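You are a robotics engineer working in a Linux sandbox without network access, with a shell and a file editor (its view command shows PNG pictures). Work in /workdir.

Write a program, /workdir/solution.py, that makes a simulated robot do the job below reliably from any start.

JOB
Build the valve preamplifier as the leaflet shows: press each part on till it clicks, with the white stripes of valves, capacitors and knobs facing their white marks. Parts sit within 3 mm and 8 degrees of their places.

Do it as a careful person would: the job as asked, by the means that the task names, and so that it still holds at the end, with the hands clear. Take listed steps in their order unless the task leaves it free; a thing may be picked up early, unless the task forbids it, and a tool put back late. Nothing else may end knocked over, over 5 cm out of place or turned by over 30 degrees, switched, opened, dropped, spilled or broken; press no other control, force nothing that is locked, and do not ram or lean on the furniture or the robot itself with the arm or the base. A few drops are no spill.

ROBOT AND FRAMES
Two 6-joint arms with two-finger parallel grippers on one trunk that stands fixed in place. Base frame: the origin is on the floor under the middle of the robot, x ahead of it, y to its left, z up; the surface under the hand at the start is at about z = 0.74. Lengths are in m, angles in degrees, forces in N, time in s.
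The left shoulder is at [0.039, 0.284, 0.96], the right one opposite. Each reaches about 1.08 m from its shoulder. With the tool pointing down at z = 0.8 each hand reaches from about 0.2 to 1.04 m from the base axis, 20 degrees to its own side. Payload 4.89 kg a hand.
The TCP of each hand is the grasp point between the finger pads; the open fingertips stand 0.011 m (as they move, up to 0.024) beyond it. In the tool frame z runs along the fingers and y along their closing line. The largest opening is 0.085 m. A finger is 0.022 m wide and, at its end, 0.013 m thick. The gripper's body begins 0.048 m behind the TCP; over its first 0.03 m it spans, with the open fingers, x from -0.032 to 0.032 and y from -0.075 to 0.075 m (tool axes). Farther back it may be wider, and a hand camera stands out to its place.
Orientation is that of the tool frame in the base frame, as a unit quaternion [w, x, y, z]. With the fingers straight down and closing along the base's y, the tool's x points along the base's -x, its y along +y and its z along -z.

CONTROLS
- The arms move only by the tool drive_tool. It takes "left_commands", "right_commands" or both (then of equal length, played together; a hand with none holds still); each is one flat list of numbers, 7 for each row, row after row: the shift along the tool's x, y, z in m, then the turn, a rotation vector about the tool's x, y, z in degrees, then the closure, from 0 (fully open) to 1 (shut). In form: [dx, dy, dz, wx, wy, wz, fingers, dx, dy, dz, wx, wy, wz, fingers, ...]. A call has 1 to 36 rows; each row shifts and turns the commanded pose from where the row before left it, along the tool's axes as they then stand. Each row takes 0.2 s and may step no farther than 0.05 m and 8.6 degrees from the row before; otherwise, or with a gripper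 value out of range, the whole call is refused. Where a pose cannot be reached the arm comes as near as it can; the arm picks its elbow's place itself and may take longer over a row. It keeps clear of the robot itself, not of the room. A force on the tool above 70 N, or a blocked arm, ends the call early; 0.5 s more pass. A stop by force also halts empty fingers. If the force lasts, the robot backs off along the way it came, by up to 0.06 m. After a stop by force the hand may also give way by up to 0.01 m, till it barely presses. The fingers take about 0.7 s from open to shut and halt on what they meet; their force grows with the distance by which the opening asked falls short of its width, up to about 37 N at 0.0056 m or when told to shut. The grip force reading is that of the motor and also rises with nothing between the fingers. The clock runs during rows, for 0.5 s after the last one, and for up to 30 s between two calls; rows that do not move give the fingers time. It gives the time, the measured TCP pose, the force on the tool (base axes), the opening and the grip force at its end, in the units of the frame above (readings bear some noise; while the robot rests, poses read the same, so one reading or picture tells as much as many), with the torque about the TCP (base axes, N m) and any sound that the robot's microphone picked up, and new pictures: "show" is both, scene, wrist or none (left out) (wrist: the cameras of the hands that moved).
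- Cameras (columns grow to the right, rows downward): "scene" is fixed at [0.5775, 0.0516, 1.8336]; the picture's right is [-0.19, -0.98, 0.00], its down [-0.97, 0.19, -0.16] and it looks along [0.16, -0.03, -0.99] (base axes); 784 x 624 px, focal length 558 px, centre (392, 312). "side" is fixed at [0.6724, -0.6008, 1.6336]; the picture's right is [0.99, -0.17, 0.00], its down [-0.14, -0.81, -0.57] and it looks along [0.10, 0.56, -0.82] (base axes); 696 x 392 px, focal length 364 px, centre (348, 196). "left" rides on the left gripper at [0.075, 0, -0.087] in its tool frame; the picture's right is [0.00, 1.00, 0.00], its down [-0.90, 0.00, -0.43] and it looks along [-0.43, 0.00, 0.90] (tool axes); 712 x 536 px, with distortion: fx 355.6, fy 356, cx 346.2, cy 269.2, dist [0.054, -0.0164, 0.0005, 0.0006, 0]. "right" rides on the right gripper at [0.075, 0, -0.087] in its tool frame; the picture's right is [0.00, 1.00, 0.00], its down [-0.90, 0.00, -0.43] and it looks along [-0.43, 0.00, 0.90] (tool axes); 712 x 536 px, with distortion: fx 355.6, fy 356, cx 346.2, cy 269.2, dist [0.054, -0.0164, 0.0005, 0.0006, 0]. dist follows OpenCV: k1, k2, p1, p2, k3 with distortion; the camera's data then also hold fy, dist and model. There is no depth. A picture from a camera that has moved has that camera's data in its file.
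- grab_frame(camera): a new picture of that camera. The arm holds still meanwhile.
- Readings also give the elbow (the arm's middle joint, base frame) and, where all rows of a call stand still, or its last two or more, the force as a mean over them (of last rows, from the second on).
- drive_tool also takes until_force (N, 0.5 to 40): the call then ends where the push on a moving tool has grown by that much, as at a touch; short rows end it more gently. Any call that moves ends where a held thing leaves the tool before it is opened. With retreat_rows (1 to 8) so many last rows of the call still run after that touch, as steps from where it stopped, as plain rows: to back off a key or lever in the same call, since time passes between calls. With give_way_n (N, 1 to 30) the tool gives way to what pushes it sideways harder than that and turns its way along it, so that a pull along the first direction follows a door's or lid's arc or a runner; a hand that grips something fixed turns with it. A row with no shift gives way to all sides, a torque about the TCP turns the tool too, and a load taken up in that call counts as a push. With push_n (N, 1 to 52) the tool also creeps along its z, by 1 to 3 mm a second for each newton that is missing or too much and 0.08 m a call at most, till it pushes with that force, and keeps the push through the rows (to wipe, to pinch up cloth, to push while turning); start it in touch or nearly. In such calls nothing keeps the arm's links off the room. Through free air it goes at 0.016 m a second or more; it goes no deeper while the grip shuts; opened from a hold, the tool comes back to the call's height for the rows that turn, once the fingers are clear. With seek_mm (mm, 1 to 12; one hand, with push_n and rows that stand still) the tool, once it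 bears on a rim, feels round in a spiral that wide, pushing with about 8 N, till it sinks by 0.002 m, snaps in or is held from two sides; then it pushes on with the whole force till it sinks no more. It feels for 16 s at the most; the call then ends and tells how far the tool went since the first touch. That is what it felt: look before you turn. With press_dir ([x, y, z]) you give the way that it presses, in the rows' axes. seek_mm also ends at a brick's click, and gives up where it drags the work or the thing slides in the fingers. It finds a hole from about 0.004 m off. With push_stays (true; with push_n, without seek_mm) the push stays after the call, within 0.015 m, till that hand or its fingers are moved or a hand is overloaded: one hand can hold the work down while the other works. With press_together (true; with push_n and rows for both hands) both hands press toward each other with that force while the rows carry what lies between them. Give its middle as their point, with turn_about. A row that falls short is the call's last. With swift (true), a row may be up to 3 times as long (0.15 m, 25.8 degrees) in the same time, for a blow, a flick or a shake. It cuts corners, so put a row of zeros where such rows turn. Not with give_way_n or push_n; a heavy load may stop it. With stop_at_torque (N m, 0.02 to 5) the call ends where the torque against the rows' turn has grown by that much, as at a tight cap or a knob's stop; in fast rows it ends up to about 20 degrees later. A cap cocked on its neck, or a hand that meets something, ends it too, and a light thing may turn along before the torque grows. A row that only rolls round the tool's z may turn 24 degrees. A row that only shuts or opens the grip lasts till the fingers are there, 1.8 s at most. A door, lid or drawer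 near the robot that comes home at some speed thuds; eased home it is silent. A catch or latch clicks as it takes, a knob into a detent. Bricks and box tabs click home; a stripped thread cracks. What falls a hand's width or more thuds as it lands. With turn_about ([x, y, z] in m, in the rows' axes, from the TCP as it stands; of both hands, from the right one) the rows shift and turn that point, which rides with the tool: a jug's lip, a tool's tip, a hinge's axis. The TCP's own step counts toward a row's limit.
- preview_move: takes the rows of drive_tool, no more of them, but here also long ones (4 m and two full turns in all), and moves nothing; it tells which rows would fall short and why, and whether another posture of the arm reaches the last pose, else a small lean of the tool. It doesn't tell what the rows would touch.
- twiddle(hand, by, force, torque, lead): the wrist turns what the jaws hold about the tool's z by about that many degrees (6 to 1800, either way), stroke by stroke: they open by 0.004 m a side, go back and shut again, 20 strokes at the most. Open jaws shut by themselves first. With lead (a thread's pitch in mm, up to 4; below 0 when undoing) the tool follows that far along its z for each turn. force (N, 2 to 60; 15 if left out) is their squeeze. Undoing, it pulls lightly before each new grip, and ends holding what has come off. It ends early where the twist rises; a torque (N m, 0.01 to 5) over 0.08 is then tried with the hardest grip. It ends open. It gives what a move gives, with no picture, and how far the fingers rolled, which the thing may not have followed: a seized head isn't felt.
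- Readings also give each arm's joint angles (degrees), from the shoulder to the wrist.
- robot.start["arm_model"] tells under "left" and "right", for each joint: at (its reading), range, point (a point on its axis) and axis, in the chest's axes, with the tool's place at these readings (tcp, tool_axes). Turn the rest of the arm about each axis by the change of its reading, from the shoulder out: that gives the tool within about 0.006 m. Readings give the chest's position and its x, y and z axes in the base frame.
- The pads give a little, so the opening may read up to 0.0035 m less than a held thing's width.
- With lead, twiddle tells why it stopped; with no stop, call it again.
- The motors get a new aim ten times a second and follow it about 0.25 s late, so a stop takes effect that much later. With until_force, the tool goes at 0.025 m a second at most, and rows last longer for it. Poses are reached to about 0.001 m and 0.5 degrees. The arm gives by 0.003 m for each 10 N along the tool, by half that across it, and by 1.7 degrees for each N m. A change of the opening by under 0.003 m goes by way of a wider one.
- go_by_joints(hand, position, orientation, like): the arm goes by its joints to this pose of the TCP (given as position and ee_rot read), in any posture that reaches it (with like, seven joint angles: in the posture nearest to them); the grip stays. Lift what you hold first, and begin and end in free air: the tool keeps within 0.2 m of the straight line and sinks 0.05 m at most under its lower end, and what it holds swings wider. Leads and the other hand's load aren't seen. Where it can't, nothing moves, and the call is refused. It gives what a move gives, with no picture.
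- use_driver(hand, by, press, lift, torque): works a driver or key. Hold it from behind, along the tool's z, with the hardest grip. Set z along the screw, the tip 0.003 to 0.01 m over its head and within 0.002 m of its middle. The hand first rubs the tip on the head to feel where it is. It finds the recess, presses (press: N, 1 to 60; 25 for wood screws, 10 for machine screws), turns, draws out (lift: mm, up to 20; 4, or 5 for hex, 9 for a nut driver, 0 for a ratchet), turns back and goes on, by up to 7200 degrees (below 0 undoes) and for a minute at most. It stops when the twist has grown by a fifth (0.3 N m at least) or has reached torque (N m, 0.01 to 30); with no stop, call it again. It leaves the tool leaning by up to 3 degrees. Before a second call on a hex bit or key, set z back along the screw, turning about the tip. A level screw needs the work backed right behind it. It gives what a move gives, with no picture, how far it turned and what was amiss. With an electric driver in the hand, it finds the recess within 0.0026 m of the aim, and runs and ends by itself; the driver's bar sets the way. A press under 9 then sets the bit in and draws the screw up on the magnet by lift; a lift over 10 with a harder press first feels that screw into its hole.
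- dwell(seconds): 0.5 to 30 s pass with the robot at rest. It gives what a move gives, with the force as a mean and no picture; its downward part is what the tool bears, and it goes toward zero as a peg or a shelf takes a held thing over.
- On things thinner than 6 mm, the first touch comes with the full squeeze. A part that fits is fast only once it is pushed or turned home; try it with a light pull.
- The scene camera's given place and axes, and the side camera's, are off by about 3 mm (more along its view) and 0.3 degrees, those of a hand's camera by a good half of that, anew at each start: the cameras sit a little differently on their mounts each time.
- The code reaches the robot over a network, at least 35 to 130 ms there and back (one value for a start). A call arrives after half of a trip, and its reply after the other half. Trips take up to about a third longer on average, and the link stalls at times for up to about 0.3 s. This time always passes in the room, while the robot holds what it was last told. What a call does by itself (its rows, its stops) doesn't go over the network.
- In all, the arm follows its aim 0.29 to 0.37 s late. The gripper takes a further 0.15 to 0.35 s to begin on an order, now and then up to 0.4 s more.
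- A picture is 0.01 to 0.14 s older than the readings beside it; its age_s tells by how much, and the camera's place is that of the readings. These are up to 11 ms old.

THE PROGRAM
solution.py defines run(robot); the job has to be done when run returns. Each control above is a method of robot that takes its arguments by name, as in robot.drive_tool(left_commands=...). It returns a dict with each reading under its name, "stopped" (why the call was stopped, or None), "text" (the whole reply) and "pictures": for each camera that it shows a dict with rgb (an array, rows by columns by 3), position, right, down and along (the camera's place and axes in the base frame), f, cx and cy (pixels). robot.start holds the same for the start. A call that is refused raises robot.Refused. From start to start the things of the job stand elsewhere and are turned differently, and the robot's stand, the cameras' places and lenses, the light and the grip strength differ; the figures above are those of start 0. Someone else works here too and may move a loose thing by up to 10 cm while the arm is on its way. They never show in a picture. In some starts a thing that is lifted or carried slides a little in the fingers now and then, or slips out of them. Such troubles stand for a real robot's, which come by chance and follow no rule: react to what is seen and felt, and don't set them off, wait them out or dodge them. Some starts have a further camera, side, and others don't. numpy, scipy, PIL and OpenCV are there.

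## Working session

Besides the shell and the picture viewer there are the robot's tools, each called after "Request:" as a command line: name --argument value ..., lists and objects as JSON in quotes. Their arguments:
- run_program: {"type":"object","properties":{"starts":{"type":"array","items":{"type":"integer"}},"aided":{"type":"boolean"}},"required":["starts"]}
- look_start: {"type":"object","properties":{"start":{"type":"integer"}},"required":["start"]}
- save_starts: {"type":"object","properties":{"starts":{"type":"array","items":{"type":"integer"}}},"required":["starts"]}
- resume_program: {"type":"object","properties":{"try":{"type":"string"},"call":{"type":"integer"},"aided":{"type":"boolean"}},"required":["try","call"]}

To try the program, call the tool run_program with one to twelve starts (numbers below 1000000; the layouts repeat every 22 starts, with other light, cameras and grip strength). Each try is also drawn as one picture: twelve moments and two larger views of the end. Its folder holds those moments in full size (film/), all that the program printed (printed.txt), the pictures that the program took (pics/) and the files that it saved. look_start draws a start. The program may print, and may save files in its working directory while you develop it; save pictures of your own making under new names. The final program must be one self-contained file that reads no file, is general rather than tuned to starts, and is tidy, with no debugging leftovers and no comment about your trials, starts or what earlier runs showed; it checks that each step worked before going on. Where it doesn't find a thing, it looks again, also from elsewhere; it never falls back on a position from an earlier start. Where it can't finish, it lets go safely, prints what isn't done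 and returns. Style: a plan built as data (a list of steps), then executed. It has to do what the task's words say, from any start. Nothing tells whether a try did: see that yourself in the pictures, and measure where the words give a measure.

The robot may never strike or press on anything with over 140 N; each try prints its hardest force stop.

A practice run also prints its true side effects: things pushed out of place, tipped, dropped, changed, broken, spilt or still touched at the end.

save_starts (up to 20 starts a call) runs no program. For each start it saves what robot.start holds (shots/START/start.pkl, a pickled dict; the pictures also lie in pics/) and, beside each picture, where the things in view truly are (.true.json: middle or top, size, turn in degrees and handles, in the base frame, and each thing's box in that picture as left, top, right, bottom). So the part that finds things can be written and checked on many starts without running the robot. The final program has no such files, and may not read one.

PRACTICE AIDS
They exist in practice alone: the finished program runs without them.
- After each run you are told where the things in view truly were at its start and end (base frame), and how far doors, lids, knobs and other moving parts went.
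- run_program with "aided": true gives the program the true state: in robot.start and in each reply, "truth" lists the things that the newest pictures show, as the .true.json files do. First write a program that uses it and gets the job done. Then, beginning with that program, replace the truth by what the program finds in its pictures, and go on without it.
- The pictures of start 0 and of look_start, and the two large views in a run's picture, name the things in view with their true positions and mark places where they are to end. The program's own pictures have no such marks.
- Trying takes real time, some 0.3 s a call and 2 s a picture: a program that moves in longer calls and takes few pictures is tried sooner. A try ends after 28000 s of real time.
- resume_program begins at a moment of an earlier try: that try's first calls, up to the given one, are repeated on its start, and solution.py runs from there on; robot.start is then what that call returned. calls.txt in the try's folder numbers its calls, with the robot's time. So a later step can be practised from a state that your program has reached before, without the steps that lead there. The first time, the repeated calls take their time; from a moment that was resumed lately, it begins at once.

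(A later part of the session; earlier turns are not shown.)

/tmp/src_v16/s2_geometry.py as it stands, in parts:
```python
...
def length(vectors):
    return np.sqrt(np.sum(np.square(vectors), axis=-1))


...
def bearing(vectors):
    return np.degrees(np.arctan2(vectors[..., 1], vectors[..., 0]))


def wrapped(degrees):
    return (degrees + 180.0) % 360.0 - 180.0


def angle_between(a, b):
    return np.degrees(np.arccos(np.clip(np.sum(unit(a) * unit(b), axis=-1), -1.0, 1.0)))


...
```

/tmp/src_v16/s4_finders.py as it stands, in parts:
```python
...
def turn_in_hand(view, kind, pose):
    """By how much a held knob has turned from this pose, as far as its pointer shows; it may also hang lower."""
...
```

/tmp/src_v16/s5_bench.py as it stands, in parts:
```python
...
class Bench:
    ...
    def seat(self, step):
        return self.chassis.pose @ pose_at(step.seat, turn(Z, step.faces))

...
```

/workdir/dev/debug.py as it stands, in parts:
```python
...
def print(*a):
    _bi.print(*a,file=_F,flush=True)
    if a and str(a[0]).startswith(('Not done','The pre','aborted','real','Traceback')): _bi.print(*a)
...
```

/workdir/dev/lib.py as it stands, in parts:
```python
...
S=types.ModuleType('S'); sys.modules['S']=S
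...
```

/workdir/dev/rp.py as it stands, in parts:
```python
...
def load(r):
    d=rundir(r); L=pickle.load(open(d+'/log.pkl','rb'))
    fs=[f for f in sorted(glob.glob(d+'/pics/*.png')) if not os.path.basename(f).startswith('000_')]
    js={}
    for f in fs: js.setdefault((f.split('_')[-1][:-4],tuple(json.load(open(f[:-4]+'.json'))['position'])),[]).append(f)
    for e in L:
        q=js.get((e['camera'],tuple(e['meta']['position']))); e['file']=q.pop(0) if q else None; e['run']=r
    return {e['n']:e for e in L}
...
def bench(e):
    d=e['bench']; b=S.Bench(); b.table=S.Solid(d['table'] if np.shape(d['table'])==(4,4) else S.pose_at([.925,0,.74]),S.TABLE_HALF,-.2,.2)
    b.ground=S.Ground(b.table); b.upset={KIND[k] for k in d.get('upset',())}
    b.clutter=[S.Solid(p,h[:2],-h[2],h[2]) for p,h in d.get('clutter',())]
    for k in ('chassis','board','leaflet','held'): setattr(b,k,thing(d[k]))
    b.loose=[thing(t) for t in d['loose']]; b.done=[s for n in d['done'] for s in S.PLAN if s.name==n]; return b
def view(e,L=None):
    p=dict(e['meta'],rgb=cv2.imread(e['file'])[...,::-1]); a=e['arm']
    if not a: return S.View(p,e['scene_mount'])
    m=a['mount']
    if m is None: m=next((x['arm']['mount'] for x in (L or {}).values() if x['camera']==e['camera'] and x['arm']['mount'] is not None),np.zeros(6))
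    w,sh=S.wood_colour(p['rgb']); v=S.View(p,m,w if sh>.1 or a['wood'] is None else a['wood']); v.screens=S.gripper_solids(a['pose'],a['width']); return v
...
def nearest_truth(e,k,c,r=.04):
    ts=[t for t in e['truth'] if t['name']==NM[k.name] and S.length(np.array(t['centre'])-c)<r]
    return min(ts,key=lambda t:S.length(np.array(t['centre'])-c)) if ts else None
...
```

```bash
cd /workdir; cat src/s2_geometry.py
```

```text
# ------------------------------------------------------------------ poses and solids

def turn(axis, degrees):
    """Rotation matrices about one axis, for one angle or for many."""
    angles = np.radians(np.asarray(degrees, float))
    flat = Rotation.from_rotvec(angles.reshape(-1, 1) * axis).as_matrix()
    return flat.reshape(angles.shape + (3, 3))


def pose_at(position, rotation=np.eye(3)):
    position, rotation = np.asarray(position, float), np.asarray(rotation, float)
    pose = np.zeros(np.broadcast_shapes(position.shape[:-1], rotation.shape[:-2]) + (4, 4))
    pose[..., :3, :3], pose[..., :3, 3], pose[..., 3, 3] = rotation, position, 1.0
    return pose


def shifted(pose, offset):
    return pose_at(pose[..., :3, 3] + offset, pose[..., :3, :3])


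def spun(pose, degrees):
    return pose @ pose_at(np.zeros(3), turn(Z, degrees))


def twisted(pose, twist, pivot):
    """The pose turned about a pivot by twist[3:] (radians) and shifted by twist[:3]."""
    rotation = Rotation.from_rotvec(twist[3:]).as_matrix()
    return pose_at(pivot + twist[:3] - rotation @ pivot, rotation) @ pose


def apply(pose, points):
    return np.asarray(points) @ pose[:3, :3].T + pose[:3, 3]


def local(pose, points):
    return (np.asarray(points) - pose[:3, 3]) @ pose[:3, :3]


def inverse(pose):
    return np.linalg.inv(pose)


def length(vectors):
    return np.sqrt(np.sum(np.square(vectors), axis=-1))


def cross(a, b):
    return a[..., [1, 2, 0]] * b[..., [2, 0, 1]] - a[..., [2, 0, 1]] * b[..., [1, 2, 0]]


def unit(vectors):
    return vectors / (length(vectors)[..., None] + 1e-12)


def radial(degrees):
    angles = np.radians(np.asarray(degrees, float))
    return np.stack([np.cos(angles), np.sin(angles), np.zeros_like(angles)], axis=-1)


def bearing(vectors):
    return np.degrees(np.arctan2(vectors[..., 1], vectors[..., 0]))


def wrapped(degrees):
    return (degrees + 180.0) % 360.0 - 180.0


def angle_between(a, b):
    return np.degrees(np.arccos(np.clip(np.sum(unit(a) * unit(b), axis=-1), -1.0, 1.0)))


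def difference(a, b):
    """Distance and angle between two poses."""
    angle = Rotation.from_matrix(a[:3, :3].T @ b[:3, :3]).magnitude()
    return length(a[:3, 3] - b[:3, 3]), np.degrees(angle)


def flipped(kind, pose):
    """The pose of the same body with its ends swapped."""
    return pose @ pose_at(kind.height * Z, turn(X, 180.0))


def ramp(value, low, high):
    return np.clip((value - low) / (high - low), 0.0, 1.0)


class Solid:
    """A box, or a cylinder along its z, from z = low to z = high in the given frame."""

    def __init__(self, frame, half, low, high, is_round=False):
        self.pose = frame @ pose_at([0.0, 0.0, (low + high) / 2])
        self.half = np.array([*half, (high - low) / 2])
        self.is_round = is_round
        self.centre = self.pose[:3, 3]
        self.extent = np.abs(self.pose[:3, :3]) @ self.half

    def distance(self, points):
        inner = np.abs(local(self.pose, points))
        over = inner - self.half
        if self.is_round:
            over = np.stack([length(inner[..., :2]) - self.half[0], over[..., 2]], axis=-1)
        return length(np.maximum(over, 0.0)) + np.minimum(over.max(axis=-1), 0.0)

    def hides(self, eye, points):
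        """Which points lie behind this solid, seen from the eye."""
        start = local(self.pose, eye)
        way = local(self.pose, points) - start + 1e-12
        near, far = (-self.half - start) / way, (self.half - start) / way
        enter, leave = np.minimum(near, far), np.maximum(near, far)
        if self.is_round:
            a, b = np.sum(way[..., :2] ** 2, axis=-1), way[..., :2] @ start[:2]
            root = np.sqrt(np.maximum(b * b - a * (start[:2] @ start[:2] - self.half[0] ** 2), 0.0))
            enter[..., :2], leave[..., :2] = ((-b - root) / a)[..., None], ((-b + root) / a)[..., None]
        enter, leave = enter.max(axis=-1), leave.min(axis=-1)
        return (enter < leave) & (leave > 0.0) & (enter < 1.0 - 0.002 / length(way))

    def corners(self):
        return apply(self.pose, np.array(list(itertools.product((-1, 1), repeat=3))) * self.half)

    def skin(self, spacing):
        """Points spread over the surface."""
        ticks = [np.linspace(-1, 1, int(np.ceil(2 * half / spacing)) + 1) for half in self.half]
        grid = np.array(list(itertools.product(*ticks)))
        grid = grid[np.abs(grid).max(axis=1) == 1]
        if self.is_round:
            grid[:, :2] = unit(grid[:, :2]) * np.abs(grid[:, :2]).max(axis=1, keepdims=True)
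        return apply(self.pose, grid * self.half)


@dataclass(eq=False)
class Thing:
    kind: Kind
    pose: np.ndarray
    seen_from: float = np.inf      # distance of the nearest look at it
    spread: np.ndarray = field(default_factory=lambda: 0.005 ** 2 * np.eye(2))     # covariance of its x and y
    certainty: float = 0.0         # by how much, in all, close looks have favoured its stance over any other
    knows_top: bool = False        # which end is its top
    knows_face: bool = False       # which way its stripe points
    blank_sides: list = field(default_factory=list)   # directions from which no stripe showed
    looks: list = field(default_factory=list)         # places from which it was inspected
    snags: list = field(default_factory=list)         # tool poses at which the hand failed to get hold of it
    setbacks: int = 0
    nudges: int = 0

    @property
    def centre(self):
        return apply(self.pose, [0.0, 0.0, self.kind.height / 2])

    @property
    def is_upright(self):
        return self.pose[2, 2] > 0.98

    @property
    def is_lying(self):
        return abs(self.pose[2, 2]) < 0.5

    @property
    def knows_stance(self):
        return self.certainty > 0.15

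    @property
    def is_known(self):
        return self.seen_from < CLOSE and self.knows_stance and self.knows_top and self.knows_face

    def is_under(self, point):
        return np.all(np.abs(local(self.pose, point)[:2]) < self.kind.half)

    def forget(self):
        """Doubts all but its rough place."""
        self.seen_from, self.spread, self.certainty = np.inf, 0.005 ** 2 * np.eye(2), 0.0
        self.knows_top, self.knows_face, self.blank_sides, self.looks = False, False, [], self.looks[-1:]

    def solids(self):
        kind = self.kind
        solids = [Solid(self.pose, kind.half, 0.0, kind.height, kind.is_round)]
        if kind.pins:
            solids.append(Solid(self.pose, [0.005 if kind is CAPACITOR else 0.009] * 2, -kind.pins, 0.0, True))
        if kind is CHASSIS:
            halves = {VALVE: (0.0195, 0.0195), INPUT: (0.023, 0.017), OUTPUT: (0.023, 0.017),
                      CAPACITOR: (0.0135, 0.0135), RED_KNOB: (0.004, 0.004), BLACK_KNOB: (0.004, 0.004)}
            solids += [Solid(self.pose @ pose_at([*step.seat[:2], 0.0]), halves[step.kind], DECK,
                             SOCKET_TOP, step.kind.is_round) for step in PLAN if step.kind in halves]
        return solids

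    def skin(self, spacing=0.008):
        return np.vstack([solid.skin(spacing) for solid in self.solids()])


def solids_of(things):
    return [solid for thing in things for solid in thing.solids()]


def clearance(points, radii, solids, enough=0.03):
    """For each set of balls (sets x balls x 3), its least distance to the table and the solids."""
    axes, reach = np.ascontiguousarray(np.moveaxis(points, -1, 0)), radii + enough
    gaps = np.minimum((axes[2] - radii).min(axis=1) - TABLE, enough)
    low, high = (axes - reach).min(axis=2).T, (axes + reach).max(axis=2).T
    for solid in solids:
        centre, extent = solid.centre, solid.extent
        sets = np.nonzero(np.all((centre + extent > low) & (centre - extent < high), axis=1))[0]
        if len(sets):
            rows, balls = np.nonzero(axes[2, sets] < centre[2] + extent[2] + reach)
            for axis in (0, 1):
                is_near = np.abs(axes[axis, sets[rows], balls] - centre[axis]) < extent[axis] + reach[balls]
                rows, balls = rows[is_near], balls[is_near]
            np.minimum.at(gaps, sets[rows], solid.distance(points[sets[rows], balls]) - radii[balls])
    return gaps


# ------------------------------------------------------------------ the arms and the grippers

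SIDES = {'left': 1.0, 'right': -1.0}
UPPER_ARM, FOREARM, WRIST, FLANGE, SIDESTEP = 0.425, 0.392, 0.100, 0.242, 0.134
JOINT_LOW = np.array([-100.0, -60.0, 12.0, -40.0, 22.0, -170.0])
JOINT_HIGH = np.array([60.0, 100.0, 150.0, 255.0, 158.0, 170.0])
FULL_OPENING = 0.0853
CAMERA_SEAT, CAMERA_AXIS = np.array([0.075, 0.0, -0.087]), np.array([-0.4307, 0.0, 0.9025])
DOWNWARD = np.diag([1.0, -1.0, -1.0])


def shoulder(hand):
    return np.array([0.06, 0.42 * SIDES[hand], 0.96])


def parking(hand):
    return pose_at([0.40, 0.50 * SIDES[hand], 1.03], turn(Z, 180.0) @ DOWNWARD)


def own_body(hand):
    """The trunk and the other arm, parked."""
    return [Solid(np.eye(4), (0.16, 0.22), 0.0, 1.1), Solid(pose_at([0.24, -0.50 * SIDES[hand], 0.0]), (0.27, 0.14), 0.99, 1.6)]


def forward_kinematics(hand, joints):
    """Tool poses for sets of six joint angles, and the corners of the arm from the elbow out."""
    side, joints = SIDES[hand], np.asarray(joints, float)
    swing, lift, bend, pitch, sway, roll = np.moveaxis(joints, -1, 0)
    ahead, across = radial(-side * swing), radial(90.0 - side * swing)

    def mix(degrees, first, second):
        angles = np.radians(degrees)[..., None]
        return np.cos(angles) * first + np.sin(angles) * second

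    elbow = shoulder(hand) + UPPER_ARM * mix(lift, Z, ahead)
    forearm_end = elbow + FOREARM * mix(lift + bend, Z, ahead)
    link = mix(lift + bend - pitch + 90.0, Z, ahead)
    knee = forearm_end - side * SIDESTEP * across
    wrist = knee + WRIST * link
    along = mix(sway, -side * across, cross(across, link))
    sideways = mix(-side * roll, -link, cross(link, along))
    rotation = np.stack([sideways, cross(along, sideways), along], axis=-1)
    return pose_at(wrist + FLANGE * along, rotation), np.stack([elbow, forearm_end, knee, wrist], axis=-2)


def inverse_kinematics(hand, poses):
    """Joint angles with the elbow up and the wrist unflipped; out of reach, the elbow's is zero."""
    side, along = SIDES[hand], poses[..., :3, 2]
    wrist = poses[..., :3, 3] - FLANGE * along - shoulder(hand)
    heading = bearing(wrist) + np.degrees(np.arcsin(np.clip(side * SIDESTEP / length(wrist[..., :2]), -1, 1)))
    ahead, across = radial(heading), radial(heading + 90.0)
    link = unit(cross(along, across))
    end = wrist - WRIST * link
    out, up = np.sum(end * ahead, axis=-1), end[..., 2]
    cosine = (out ** 2 + up ** 2 - UPPER_ARM ** 2 - FOREARM ** 2) / (2 * UPPER_ARM * FOREARM)
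    bend = np.arccos(np.clip(cosine, -1.0, 1.0))
    lift = np.arctan2(out, up) - np.arctan2(FOREARM * np.sin(bend), UPPER_ARM + FOREARM * np.cos(bend))
    pitch = lift + bend - np.arctan2(-link[..., 2], np.sum(link * ahead, axis=-1))
    sway = np.radians(angle_between(along, -side * across))
    sideways = poses[..., :3, 0]
    roll = -side * np.arctan2(np.sum(sideways * cross(link, along), axis=-1), -np.sum(sideways * link, axis=-1))
    return np.degrees(np.stack([-side * np.radians(heading), lift, bend, pitch, sway, roll], axis=-1))


def within_limits(joints):
    return np.all((joints >= JOINT_LOW) & (joints <= JOINT_HIGH), axis=-1)


def fingertip(width):
    """How far the fingertips stand beyond the tool's centre at this opening."""
    return np.sqrt(0.057 ** 2 - (width / 2 - 0.0065) ** 2) - 0.033


def finger_solids(tool, width, tip):
    """Pad, back, knuckle, horn and inner link of both fingers."""
    solids = []
    for side in (-1.0, 1.0):
        for half_x, inner, outer, low, high in ((0.011, 0.0, 0.007, -0.0375, 0.0),
                                                (0.0075, 0.007, 0.0145, -0.038, -0.006),
                                                (0.0165, 0.001, 0.015, -0.051, -0.035),
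                                                (0.014, 0.015, 0.033, -0.060, -0.043)):
            frame = tool @ pose_at([0.0, side * (width + inner + outer) / 2, tip])
            solids.append(Solid(frame, (half_x, (outer - inner) / 2), low, high))
        root, end = np.array([0.0, side * 0.014, -0.080]), np.array([0.0, side * (width / 2 + 0.007), tip - 0.047])
        along = unit(end - root)
        frame = tool @ pose_at(root, np.stack([X, cross(along, X), along], axis=1))
        solids.append(Solid(frame, (0.0195, 0.0065), 0.0, length(end - root)))
    return solids


def gripper_solids(tool, width):
    """What of the gripper stands in its own camera's sight."""
    horns = [Solid(tool @ pose_at([0.0, side * (0.052 + 0.15 * width), 0.0]), (0.016, 0.014), -0.09, -0.03) for side in (-1, 1)]
    return [*finger_solids(tool, width, fingertip(width) + 0.001), *horns, Solid(tool, (0.034, 0.040), -0.075, -0.058)]


@lru_cache(maxsize=None)
def hand_balls(width, tip):
    """Balls that outline the gripper and its camera, in the tool's frame: centres and radii."""
    fingers = finger_solids(np.eye(4), width, tip)
    skin = np.vstack([solid.skin(0.008 if index % 5 < 2 else 0.015) for index, solid in enumerate(fingers)])
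    skin = skin[np.min([solid.distance(skin) for solid in fingers], axis=0) > -0.001]
    balls = [(*point, 0.0) for point in skin]
    for side in (-1.0, 1.0):
        balls += [(x, side * (0.070 - 0.0015 * n), -0.041 - 0.012 * n, 0.008)
                  for x in (-0.005, 0.005) for n in range(5)]
        balls += [(x, side * y, -0.060, 0.012) for x in (-0.010, 0.010) for y in (0.006, 0.018)]
        balls += [(x, side * 0.022, -0.080, 0.022) for x in (-0.012, 0.012)]
        balls += [(-0.043, side * 0.004, z, 0.017) for z in (-0.096, -0.112)]
    balls += [(0.0, 0.0, z, 0.041) for z in np.arange(-0.115, -0.29, -0.025)]
    balls += [(0.082, 0.0, -0.101, 0.023), (0.055, 0.0, -0.117, 0.012)]
    balls = np.array(balls)
    return balls[:, :3], balls[:, 3]


def arm_balls(hand, joints):
    """Balls along the forearm and the wrist, in the base frame: centres and radii."""
    corners = forward_kinematics(hand, joints)[1]
    shares = [(0, share) for share in np.linspace(0.0, 1.0, 7)] + [(1, -0.3), (1, 0.5), (1, 1.0), (2, -0.3), (2, 1.1)]
    centres = [corners[..., n, :] * (1 - share) + corners[..., n + 1, :] * share for n, share in shares]
    return np.stack(centres, axis=-2), np.full(len(shares), 0.055)


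def robot_balls(hand, tools, joints, width, tip=None):
    """Balls round the whole arm for each of the tool poses."""
    centres, radii = hand_balls(round(width, 3), round(fingertip(width) if tip is None else tip, 4))
    arm_centres, arm_radii = arm_balls(hand, joints)
    centres = centres @ np.swapaxes(tools[:, :3, :3], 1, 2) + tools[:, None, :3, 3]
    return np.concatenate([centres, arm_centres], axis=1), np.concatenate([radii, arm_radii])
```

```bash
cd /workdir; cat src/s5_bench.py; grep -n "def turn_in_hand" -A32 src/s4_finders.py
```

```text
# ------------------------------------------------------------------ what is known of the table

class Bench:
    """The things on the table, as last seen."""

    def __init__(self):
        self.chassis = self.board = self.leaflet = self.table = self.ground = None
        self.loose, self.done, self.clutter = [], [], []
        self.phantoms = []         # far sightings that a close look did not bear out, each with that look's place
        self.upset = set()         # the kinds of which a part may have fallen
        self.held = None

    def seat(self, step):
        return self.chassis.pose @ pose_at(step.seat, turn(Z, step.faces))

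    def slabs(self):
        return [slab for slab in (self.chassis, self.board) if slab]

    def solids(self, *without):
        mounted = [Thing(step.kind, self.seat(step)) for step in self.done]
        things = [*self.slabs(), self.leaflet, *mounted, *self.loose]
        return solids_of(thing for thing in things if thing and thing not in without) + self.clutter

    def loose_of(self, kind):
        return [part for part in self.loose if part.kind is kind]

    def open_steps(self, kind):
        return [step for step in PLAN if step.kind is kind and step not in self.done]

    def missing(self, kind):
        known = [*self.loose, *self.done, *([self.held] if self.held else [])]
        return sum(step.kind is kind for step in PLAN) - sum(item.kind is kind for item in known)

    def loosen(self, tool, width):
        """Counts the lightly latched parts round a hand as loose again; gives their steps."""
        centres, radii = hand_balls(round(width, 3), round(fingertip(width), 4))
        steps = []
        for step in [step for step in self.done if step.kind in LIGHTLY_LATCHED]:
            part = Thing(step.kind, self.seat(step), self.chassis.seen_from, certainty=1.0, knows_top=True, knows_face=True)
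            if np.min(part.solids()[0].distance(apply(tool, centres)) - radii) < 0.012:
                self.done.remove(step)
                self.loose.append(part)
                steps.append(step)
        return steps

    def find_furnishings(self, view):
        """Finds the table, the chassis, the board and the leaflet."""
        self.table = self.table or find_table(view)
        self.ground = self.ground or Ground(self.table)
        self.chassis = find_furnishing(view, CHASSIS, self.table, self.chassis)
        self.board = find_furnishing(view, BOARD, self.table, self.board)
        self.leaflet = find_furnishing(view, LEAFLET, self.table, self.leaflet)

    def observe(self, view, is_thorough=False):
        """Brings the loose parts up to date from a view, and looks there for those that are missing.

        A thorough look also considers parts that have fallen over, or on to the chassis.
        """
        self.revisit_board(view)
        shown = [self.revisit(view, part) for part in sorted(self.loose, key=lambda part: length(part.centre - view.eye))]
        missing = {kind for kind in KINDS if self.missing(kind) > 0}
        if missing:
            covers = self.solids(*self.slabs(), *self.loose) + solids_of(filter(None, shown)) + view.screens
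            free = view.blot(table_mask(view, self.table), covers)
            self.discover(view, free, 0.0, view.blot(np.ones_like(free), self.chassis.solids()))
            if is_thorough or missing & self.upset:
                self.look_round_valves(view)
                self.discover(view, view.blot(free, solids_of(self.loose_of(SHIELD))), 1.0)
        self.ground.enter(view, [solid for solid in self.solids() if solid not in self.clutter])
        self.clutter = self.ground.clutter()

    def revisit_board(self, view):
        """Refines the board's pose from a close view, or marks the board as lost."""
        board, solids = self.board, self.solids(self.board)
        distance = length(board.centre - view.eye) if board else np.inf
        share = Outline(view, BOARD, board.pose, solids).share if distance < 0.40 else 0.0
        if share > 0.35:
            pose = search(view, BOARD, board.pose, 0.010, solids)[1]
            score, pose = snap_to_edges(view, BOARD, pose, LEVEL_FREEDOM, solids, (6.0, 4.0, 3.0, 2.0, 1.5))
            if score < FOUND:
                board.seen_from = np.inf
            elif share > 0.5 and distance < 1.25 * board.seen_from:
                board.pose, board.seen_from = pose, distance

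    def revisit(self, view, part):
        """Checks a part against a view; gives it as that view shows it, or None if it is gone."""
        kind, distance, solids = part.kind, length(part.centre - view.eye), self.solids(part, self.board)
        share = Outline(view, kind, part.pose, solids).share
        is_overview = view.eye[2] > TABLE + 0.7
        if share < 0.55 or (distance > 0.38 and not is_overview):
            return part
        spread = part.spread + view.spread(part.centre) + 0.001 ** 2 * np.eye(2)
        is_vague = max(distance, part.seen_from) > 0.5 and not (kind.is_round and part.is_upright)
        tries = [search(view, kind, twisted(part.pose, np.r_[np.zeros(5), np.radians(yaw)], part.centre), 0.012, solids, spread)
                 for yaw in ((-12.0, -6.0, 0.0, 6.0, 12.0) if is_vague else (0.0,))]
        score, pose = settle(view, kind, max(tries, key=lambda item: item[0])[1], solids)
        if distance < CLOSE and share > 0.8 and (score < SURE or not part.knows_stance):
            score, pose = self.reconsider(view, part, pose, solids)
        if distance < CLOSE and (score < (FOUND if kind.is_round else 0.88) or not Thing(kind, pose).is_upright):
            lean_score, lean_pose = leaning_fit(view, Thing(kind, pose), solids, self.solids(part))
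            if lean_score > max(score + 0.03, SURE) and (share > 0.8 or is_same_stance(kind, lean_pose, pose)):
                score, pose = lean_score, restance(part, lean_pose, pose)
        if score < LOST and share > 0.8:
            self.loose.remove(part)
            if part.seen_from > 0.5 and not is_overview:
                self.phantoms.append((part, view.eye))
            return None
        shown = Thing(kind, pose, distance, view.spread(part.centre) / share ** 4)
        if score > FOUND and not is_overview:
            if strangeness(shown.centre - part.centre, spread) > 4.0 and share > 0.8:
                part.forget()
            blend(part, shown)
            if distance < CLOSE:
                read_marks(view, part, pose, solids)
        return shown

    def reconsider(self, view, part, pose, solids):
        """Lets a close view decide how a part stands or lies; gives the match and the pose that it favours."""
        kind = part.kind
        score, best, lead = likeliest_stance(view, Thing(kind, pose), self.slabs(), solids, kind in self.upset)
        if not is_same_stance(kind, best, pose) and (score < NEW or (part.knows_stance and lead < 0.1)):
            return settle(view, kind, pose, solids)
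        best = restance(part, best, pose)
        part.certainty += lead * (score > FOUND)
        return score, best

    def discover(self, view, free, odds, region=1.0):
        """Adds the missing parts that show where the picture is free, and marks those places as taken."""
        for colour in dict.fromkeys(kind.colour for kind in KINDS):
            kinds = [kind for kind in KINDS if kind.colour == colour]
            if all(self.missing(kind) <= 0 for kind in kinds):
                continue
            solids = self.solids(self.board)
            where = free * region * (table_mask(view, self.table, (0.0,), -0.006) if colour == 'dark' else 1.0)
            found = [fit for kind in kinds for fit in find_parts(view, kind, where, self.slabs(), solids, odds)]
            for score, kind, pose in sorted(found, key=lambda fit: -fit[0]):
                part = Thing(kind, pose)
                part.seen_from, part.spread = length(part.centre - view.eye), view.spread(part.centre)
                part.looks = [eye for old, eye in self.phantoms if old.kind is kind and length(old.centre - part.centre) < 0.01]
                if score > NEW and sample(free * region, view.project(part.centre)) > 0.5 and self.has_room_for(part):
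                    self.loose.append(part)
                    view.blot(free, part.solids())
                    if part.seen_from < CLOSE:
                        read_marks(view, part, pose, solids)

    def look_round_valves(self, view):
        """Adds a missing shield that has dropped over one of the mounted valves."""
        for step in self.open_steps(SHIELD):
            seat, solids = self.seat(step), self.solids()
            if self.missing(SHIELD) > 0 and all(length((part.centre - seat[:3, 3])[:2]) > 0.03 for part in self.loose):
                guesses = [(shifted(seat, rise * Z), 0.0) for rise in (0.0, SHIELD.entry)]
                for score, _, pose in best_fits(view, SHIELD, guesses, 0.004, solids, 1):
                    if score > NEW and Outline(view, SHIELD, pose, solids).share > 0.55:
                        self.loose.append(Thing(SHIELD, pose))

    def has_room_for(self, part):
        """Whether a newly seen part can be real. Close looks outvote far ones."""
        axis = apply(part.pose, np.linspace(0.25, 0.75, 3)[:, None] * part.kind.height * Z)
        if self.table.distance(part.centre) > 0.02:
            return False
        if any(solid.distance(axis).min() < 0.4 * min(part.kind.half[0], 0.015) for solid in self.solids()):
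            return False
        if part.seen_from > 0.5 and len(part.looks) > 1:
            return False
        if self.missing(part.kind) <= 0:
            rivals = [other for other in self.loose if other.kind is part.kind and other.seen_from > 0.5]
            if part.seen_from > CLOSE or not rivals:
                return False
            self.loose = [other for other in self.loose if other not in rivals]
        return True


def restance(part, pose, old):
    """A newly fitted pose, named like the old one if it is the same stance; if not, the part is doubted afresh."""
    kind = part.kind
    if not is_same_stance(kind, pose, old):
        part.forget()
        part.pose = pose
        return pose
    pose = pose if pose[:3, 2] @ old[:3, 2] > 0.0 else flipped(kind, pose)
    return spun(pose, bearing(old[:3, 0] @ pose[:3, :3]) if kind.is_round else 180.0 * (old[:3, 0] @ pose[:3, 0] < 0.0))


def blend(part, shown):
    """Moves a part toward where a view shows it, as far as that view is the surer."""
    gain = part.spread @ np.linalg.inv(part.spread + shown.spread)
    centre = part.centre + np.r_[gain @ (shown.centre - part.centre)[:2], 0.0]
    if shown.seen_from < 1.25 * part.seen_from:
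        part.pose, centre[2] = shown.pose, shown.centre[2]
    part.pose = shifted(part.pose, centre - part.centre)
    part.spread = part.spread - gain @ part.spread + 0.0005 ** 2 * np.eye(2)
    part.seen_from = min(part.seen_from, shown.seen_from)


def read_marks(view, part, pose, solids):
    """Turns a part's frame so that it agrees with the end and the stripe that the view shows at this pose."""
    kind, verdict = part.kind, end_verdict(view, part.kind, pose, solids)
    if verdict is False:
        part.pose, pose = flipped(kind, part.pose), flipped(kind, pose)
    part.knows_top |= verdict is not None
    angle, blank = stripe_angle(view, kind, pose, solids) if kind.is_marked else (0.0, [])
    part.blank_sides += blank
    if angle is not None:
        part.pose, part.knows_face = spun(part.pose, angle), True
        part.knows_top |= kind in KNOBS
363:def turn_in_hand(view, kind, pose):
364-    """By how much a held knob has turned from this pose, as far as its pointer shows; it may also hang lower."""
365-    slides = [pose @ pose_at(-drop * Z) for drop in np.arange(-0.003, 0.018, 0.001)]
366-    nearest = max(slides, key=lambda slide: match(view, kind, Outline(view, kind, slide))[0])
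367-    freedom = np.vstack([pose[:3, :3] * [0.0007, 0.0007, 0.002], np.zeros((3, 3))])
368-    score, shown = snap_to_edges(view, kind, nearest, freedom, ranges=(8, 6, 4, 3, 2))
369-    angle = stripe_angle(view, kind, shown, [])[0] if score > FOUND else None
370-    return 0.0 if angle is None else wrapped(angle)
```

```bash
cd /workdir; ls runs/023_start187/pics | grep png | tail -18 | tr '\n' ' '; tail -62 runs/023_start187/calls.txt | tr '\n' ';'; grep -n "def stripe_angle" -B2 -A50 src/s4_finders.py
```

```text
255_left.png 264_left.png 271_left.png 278_right.png 285_right.png 294_right.png 304_right.png 311_right.png 313_right.png 317_right.png 323_right.png 329_right.png 333_right.png 339_right.png 343_right.png 348_right.png 354_right.png 358_right.png 255 686.0 s drive_tool;256 686.9 s drive_tool;257 687.9 s drive_tool;258 689.3 s drive_tool;259 691.0 s drive_tool;260 694.4 s drive_tool;261 694.5 s grab_frame;262 699.2 s drive_tool;263 700.2 s drive_tool;264 701.1 s drive_tool;265 702.1 s drive_tool;266 703.4 s drive_tool;267 707.2 s drive_tool;268 707.3 s grab_frame;269 708.9 s drive_tool;270 708.9 s grab_frame;271 710.5 s drive_tool;272 712.2 s drive_tool;273 716.1 s drive_tool;274 716.2 s grab_frame;275 721.2 s drive_tool;276 722.1 s drive_tool;277 723.5 s drive_tool;278 725.2 s drive_tool;279 728.4 s drive_tool;280 728.5 s grab_frame;281 733.8 s drive_tool;282 734.8 s drive_tool;283 736.0 s drive_tool;284 740.5 s drive_tool;285 740.6 s grab_frame;286 742.2 s drive_tool;287 744.0 s drive_tool;288 748.7 s drive_tool;289 748.8 s grab_frame;290 754.0 s drive_tool;291 755.0 s drive_tool;292 756.5 s drive_tool;293 758.3 s drive_tool;294 763.1 s drive_tool;295 763.2 s grab_frame;296 768.1 s drive_tool;297 769.1 s drive_tool;298 770.7 s drive_tool;299 770.8 s grab_frame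;300 772.8 s drive_tool;301 774.6 s drive_tool;302 778.7 s drive_tool;303 778.8 s grab_frame;304 783.9 s drive_tool;305 784.8 s drive_tool;306 786.9 s drive_tool;307 788.6 s drive_tool;308 792.2 s drive_tool;309 792.3 s grab_frame;310 796.8 s drive_tool;311 797.8 s drive_tool;312 799.5 s drive_tool;313 799.6 s grab_frame;314 801.2 s drive_tool;315 802.9 s drive_tool;316 806.5 s drive_tool;
```

```bash
cd /workdir; grep -n "^def " src/s4_finders.py src/s3_vision.py | tr '\n' ';' | cut -c1-2500; echo; sed -n '/^def stripe_angle/,/^def turn_in_hand/p' src/s3_vision.py src/s4_finders.py | head -70; python3 - <<'E'
import cv2, numpy as np
d='/workdir/runs/023_start187/pics/'
ims=[]
for n in ['311_right','313_right','323_right','329_right','333_right','343_right']:
    im=cv2.imread(d+n+'.png')[200:480,200:500]; im=cv2.resize(im,None,fx=1.6,fy=1.6,interpolation=cv2.INTER_CUBIC); cv2.putText(im,n,(5,20),0,.7,(0,255,255),2); ims.append(im)
cv2.imwrite('/workdir/v/o.png',np.vstack([np.hstack(ims[:3]),np.hstack(ims[3:])]))
E
```

```text
src/s4_finders.py:3:def find_table(view):;src/s4_finders.py:17:def table_mask(view, table, heights=(0.0, 0.06), margin=0.02):;src/s4_finders.py:24:def find_furnishing(view, kind, table, old=None):;src/s4_finders.py:96:def landmarks():;src/s4_finders.py:114:def landmarks_in_sight(view, pose, solids):;src/s4_finders.py:121:def align_landmarks(view, pose, solids, reach):;src/s4_finders.py:139:def spot_landmarks(view, pose, solids):;src/s4_finders.py:156:def fit_chassis(views, pose, solids, mount=None, reach=0.004):;src/s4_finders.py:192:def resting_poses(kind):;src/s4_finders.py:206:def holes_of(board):;src/s4_finders.py:210:def guesses_at(view, kind, pixel, slabs):;src/s4_finders.py:222:def guesses_in_holes(kind, slabs):;src/s4_finders.py:229:def patch_middles(view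, kind, patches):;src/s4_finders.py:245:def seeds_of(view, kind, free):;src/s4_finders.py:257:def evenness(view, kind, pose):;src/s4_finders.py:266:def settle(view, kind, pose, solids, freedom=LEVEL_FREEDOM, reach=0.0):;src/s4_finders.py:275:def is_same_stance(kind, first, second):;src/s4_finders.py:283:def best_fits(view, kind, guesses, reach, solids, count):;src/s4_finders.py:293:def find_parts(view, kind, free, slabs, solids, odds):;src/s4_finders.py:306:def likeliest_stance(view, part, slabs, solids, has_fallen):;src/s4_finders.py:330:def propped_poses(kind):;src/s4_finders.py:338:def grounded(view, kind, pose, level):;src/s4_finders.py:345:def leaning_fit(view, part, solids, props):;src/s4_finders.py:363:def turn_in_hand(view, kind, pose):;src/s3_vision.py:3:def is_neutral_dark(red, blue, light):;src/s3_vision.py:29:def wood_colour(rgb):;src/s3_vision.py:124:def sample(image, pixels):;src/s3_vision.py:133:def square_grid(reach, step):;src/s3_vision.py:145:def edge_rows(points, tangents, is_outer):;src/s3_vision.py:152:def rim_edges(eye, radius, height, is_end_seen, centre=np.zeros(3)):;src/s3_vision.py:157:def flank_edges(eye, radius, low, high):;src/s3_vision.py:164:def box_edges(eye, half, height, rounding, spacing):;src/s3_vision.py:180:def valve_edges(eye):;src/s3_vision.py:197:def edges_of(kind, eye):;src/s3_vision.py:231:def match(view, kind, outline, shifts=np.zeros((1, 2))):;src/s3_vision.py:246:def strangeness(offsets, spread):;src/s3_vision.py:251:def search(view, kind, pose, reach, solids=(), spread=None):;src/s3_vision.py:271:def snap_to_edges(view, kind, pose, freedom, solids=(), ranges=(4.0, 3.0, 2.0, 1.5, 1.5)):;src/s3_vision.py:304:def end_verdict(view, kind, pose, solids):;src

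def stripe_angle(view, kind, pose, solids):
    """By how much a round part's pose must spin to face its stripe, or None; and the directions seen to be blank."""
    eye, angles = local(pose, view.eye), np.arange(0.0, 360.0, 1.5)
    blank = np.zeros(len(angles), bool)
    for radii, heights, width, picture, misses in stripe_tracks(view, kind, pose):
        is_on_top = heights[0] == heights[-1]
        lateral = np.array([-0.5 * width - 0.0016, -0.25 * width, 0.0, 0.25 * width, 0.5 * width + 0.0016])
        around = radial(angles[:, None, None] + np.degrees(lateral / radii[:, None]))
        points = around * radii[:, None, None] + heights[:, None, None] * Z
        facing = np.sum(unit(eye - points) * (Z if is_on_top else around), axis=-1)
        world = apply(pose, points)
        pixels = view.project(world)
        seen = np.all(view.sees(world, solids) & (facing > (0.4 if is_on_top else 0.12)), axis=2)
        seen &= length(pixels[:, :, 3] - pixels[:, :, 1]) > 1.0
        values = sample(picture, pixels)
        contrast = values[..., 1:4].mean(axis=2) - values[..., [0, 4]].max(axis=2)
        count = seen.sum(axis=1)
        ordered = np.sort(np.where(seen, contrast, np.inf), axis=1)
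        score = np.where(count >= 3, ordered[np.arange(len(angles)), (misses * count).astype(int)], 0.0)
        peak, offsets = np.argmax(score), np.arange(-12, 13)
        if score[peak] > 0.3:
            weights = np.maximum(score[(peak + offsets) % len(angles)] - 0.3 * score[peak], 0.0)
            angle = angles[peak] + 1.5 * (weights @ offsets) / weights.sum()
            return angle + (0.0 if kind.pins else 0.7 * pointer_slant(view, kind, spun(pose, angle))), []
        if not is_on_top:
            blank |= (count >= 4) & (np.median(facing[..., 2], axis=1) > 0.45)
    return None, list(radial(angles[blank]) @ pose[:3, :3].T)
# ------------------------------------------------------------------ finding the big things

def find_table(view):
    """The table's top as a solid. Its front edge is the line at which the wood begins most sharply."""
    step, best = 0.005, (-np.inf, None)
    grid = np.pad(square_grid(0.7, step), ((0, 0), (0, 0), (0, 1)))[:, 90:191]
    for yaw in np.arange(-15.0, 15.1, 1.0):
        frame = pose_at([0.6, 0.0, TABLE], turn(Z, yaw))
        seen = view.sees(apply(frame, grid))
        wood = (sample(view.likeness('wood'), view.project(apply(frame, grid))) * seen).sum(axis=0) / (seen.sum(axis=0) + 20)
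        rise = np.convolve(wood, np.r_[np.ones(6), -np.ones(6)], 'valid')
        if rise.max() > best[0]:
            best = rise.max(), frame @ pose_at([grid[0, rise.argmax() + 6, 0] - step / 2 + TABLE_HALF[0], 0.0, 0.0])
    return Solid(best[1], TABLE_HALF, -0.2, 0.2)


def table_mask(view, table, heights=(0.0, 0.06), margin=0.02):
    """The pixels that show the table, or may show something that stands on it."""
    pixels = np.stack(np.meshgrid(*(np.arange(1.5, size, 4.0) for size in view.size)), axis=-1)
    mask = np.any([table.distance(view.on_level(pixels, TABLE + height)) < margin for height in heights], axis=0)
    return cv2.resize(mask.astype(np.float32), tuple(view.size), interpolation=cv2.INTER_NEAREST) * view.usable


def find_furnishing(view, kind, table, old=None):
    """The chassis, the board or the leaflet: the rectangle of its size that best holds its colour.

    Where it was seen before and still fits there, the old sighting stands.
    """
    likeness = view.likeness(kind.colour) * (view.usable if kind is LEAFLET else table_mask(view, table))
    size = int(2 * kind.half[1] * view.scale(view.on_level(view.middle, TABLE)))
    if kind is LEAFLET:
        likeness = cv2.morphologyEx(likeness, cv2.MORPH_CLOSE, np.ones((5, 5)))
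        for contour in cv2.findContours((likeness > 0.5).astype(np.uint8), cv2.RETR_EXTERNAL, cv2.CHAIN_APPROX_SIMPLE)[0]:
            cv2.fillPoly(likeness, [contour], 1.0)
    peak = cv2.minMaxLoc(cv2.blur(likeness, (size, size), borderType=cv2.BORDER_CONSTANT))[3]
    lean = LEAFLET_LEAN if kind is LEAFLET else 0.0
    stance = pose_at(kind.half[1] * np.sin(np.radians(lean)) * Z, turn(X, lean))
    grid = square_grid(kind.half[0] + 0.016, 0.008).reshape(-1, 2)
    over = (np.abs(grid) - kind.half).max(axis=1)
    is_used = (over < 0.016) & ((over > -0.024) | (np.arange(len(grid)) % 3 == 0))
    face, is_inner = apply(stance, np.c_[grid, np.full(len(grid), kind.height)][is_used]), over[is_used] < 0.0
    score, place, yaw = 0.0, view.on_level(np.array(peak), TABLE + face[:, 2].mean()) - face[:, 2].mean() * Z, -90.0
    for step, spread, count in ((0.024, 36.0 if lean else 90.0, 19), (0.009, 9.0, 7), (0.003, 3.0, 7)):
```

View /workdir/v/o.png

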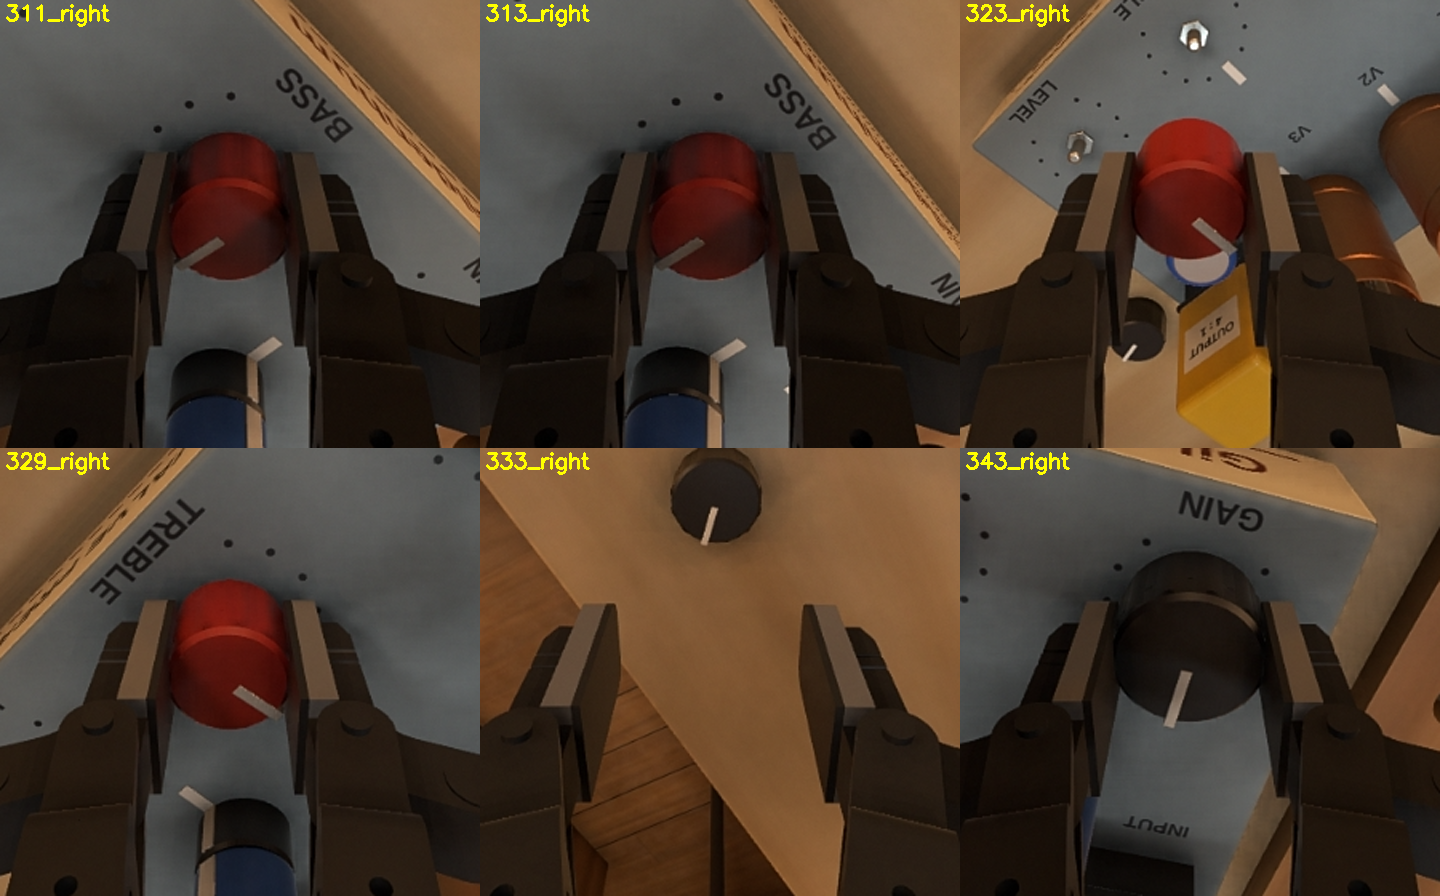

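```bash
cd /workdir; sed -n '/^def stripe_tracks/,/^def stripe_angle/p' src/s3_vision.py; sed -n '/^def pointer_slant/,/^def /p' src/s3_vision.py | head -30; cat > dev/t_knob.py <<'E'
from rp import *
out=[]
for d in sorted(glob.glob('/workdir/runs/0*/pics')):
    d=os.path.dirname(d)
    if not os.path.exists(d+'/log.pkl'): continue
    r=(int(os.path.basename(d)[:3]),int(d.split('start')[1]))
    if r[0]<18: continue
    L=load(r)
    for n,e in L.items():
        if 'line_up' not in e['by'] or not e['file'] or not e['truth']: continue
        b=bench(e); k=b.held.kind; P=e['arm']['pose']@e['arm']['load']
        st=min((s for s in S.PLAN if s.kind is k),key=lambda s:S.length(b.seat(s)[:3,3]-P[:3,3])); seat=b.seat(st)
        t=nearest_truth(e,k,seat[:3,3]+[0,0,.01])
        if not t: continue
        true=S.wrapped(t['yaw']+90-S.bearing(seat[:3,0])); v=view(e,L)
        a=S.turn_in_hand(v,k,seat)
        out.append((r,n,k.name,true,a)); 
        if abs(a-true)>1.5 or abs(true)>2.5: print(r,n,k.name,'true %.1f seen %.1f'%(true,a),'tilt %.0f'%S.angle_between(e['arm']['pose'][:3,2],-S.Z))
for k in ('red knob','black knob'):
    E=np.array([(o[3],o[4]) for o in out if o[2]==k]); print(k,len(E),'true sd',E[:,0].std().round(2),'err sd',(E[:,1]-E[:,0]).std().round(2),'max',np.abs(E[:,1]-E[:,0]).max().round(1),'zeros',(E[:,1]==0).sum())
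E
dev/dv t_knob.py
```

```text
def stripe_tracks(view, kind, pose):
    """Where a round part's white mark may show: radii, heights, its width, a picture in which it
    stands out, and the share of the track that may fail to show it."""
    radius, logs = kind.half[0], np.log(view.rgb + 12.0)
    if kind is VALVE:
        return [(np.full(8, radius + 0.0003), np.linspace(0.003, VALVE_BASE - 0.003, 8), 0.0046, logs[..., 1], 0.34)]
    if kind is CAPACITOR:
        without_gloss = (1.0 - view.likeness('blue')) * (logs[..., 0] - view.wood[0] + 1.2).astype(np.float32)
        side = np.full(8, radius + 0.0007), np.linspace(0.004, kind.height - 0.004, 8), 0.0056, without_gloss, 0.34
        end = radius + np.linspace(-0.0004, 0.0028, 12), np.full(12, kind.height - 0.0007), 0.0056, logs.min(axis=2), 0.85
        return [side, end] if pose[2, 2] > 0.98 else [side]
    return [(np.linspace(0.4 * radius, radius - 0.0015, 8), np.full(8, kind.height + 0.0004), 0.0025, logs[..., 1], 0.34)]


def stripe_angle(view, kind, pose, solids):
def pointer_slant(view, kind, pose):
    """The angle between a knob's x and its pointer, which lies nearly along it."""
    along, across = np.linspace(0.42 * kind.half[0], kind.half[0] - 0.0025, 12), np.linspace(-0.003, 0.003, 31)
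    points = along[:, None, None] * X + across[:, None] * Y + (kind.height + 0.0004) * Z
    values = sample(view.rgb, view.project(apply(pose, points)))[..., 1]
    weights = np.maximum(values - (0.4 * values.max(axis=1) + 0.6 * np.percentile(values, 25, axis=1))[:, None], 1e-6)
    slope = np.polyfit(along, weights @ across / weights.sum(axis=1), 1, w=weights.sum(axis=1))[0]
    return np.clip(np.degrees(slope), -12.0, 12.0)


def stripe_tracks(view, kind, pose):
(18, 155) 337 black knob true -1.0 seen 0.5 tilt 0
(18, 156) 304 red knob true -0.9 seen 0.7 tilt 0
(18, 157) 305 red knob true 0.5 seen -1.2 tilt 0
(18, 158) 326 black knob true -0.6 seen 1.1 tilt 0
(18, 159) 284 red knob true 1.4 seen -0.6 tilt 15
(18, 160) 318 red knob true -3.1 seen -0.1 tilt 0
(18, 161) 278 red knob true -0.3 seen 3.3 tilt 0
(18, 161) 292 red knob true 0.7 seen -0.9 tilt 0
(18, 163) 295 black knob true 2.0 seen -0.6 tilt 0
(18, 175) 247 black knob true 3.1 seen 1.5 tilt 0
(19, 155) 362 red knob true -0.1 seen 2.1 tilt 0
(19, 175) 351 black knob true 1.2 seen -1.3 tilt 1
(22, 165) 252 red knob true -0.2 seen 1.7 tilt 0
(22, 165) 267 red knob true -0.2 seen -1.8 tilt 0
(22, 166) 275 red knob true -0.0 seen 1.6 tilt 0
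(22, 166) 304 black knob true -1.0 seen 0.7 tilt 15
(22, 167) 413 black knob true -1.4 seen -2.9 tilt 15
(22, 169) 316 black knob true -0.1 seen 1.9 tilt 0
(22, 170) 306 red knob true 4.2 seen 3.7 tilt 0
(22, 171) 284 red knob true 1.7 seen 0.0 tilt 16
(22, 172) 323 red knob true -0.2 seen -1.8 tilt 0
(22, 174) 406 red knob true -4.9 seen -1.2 tilt 16
(22, 177) 348 black knob true -1.4 seen 0.5 tilt 1
red knob 58 true sd 1.15 err sd 1.24 max 3.7 zeros 0
black knob 59 true sd 0.89 err sd 0.97 max 2.5 zeros 5
```

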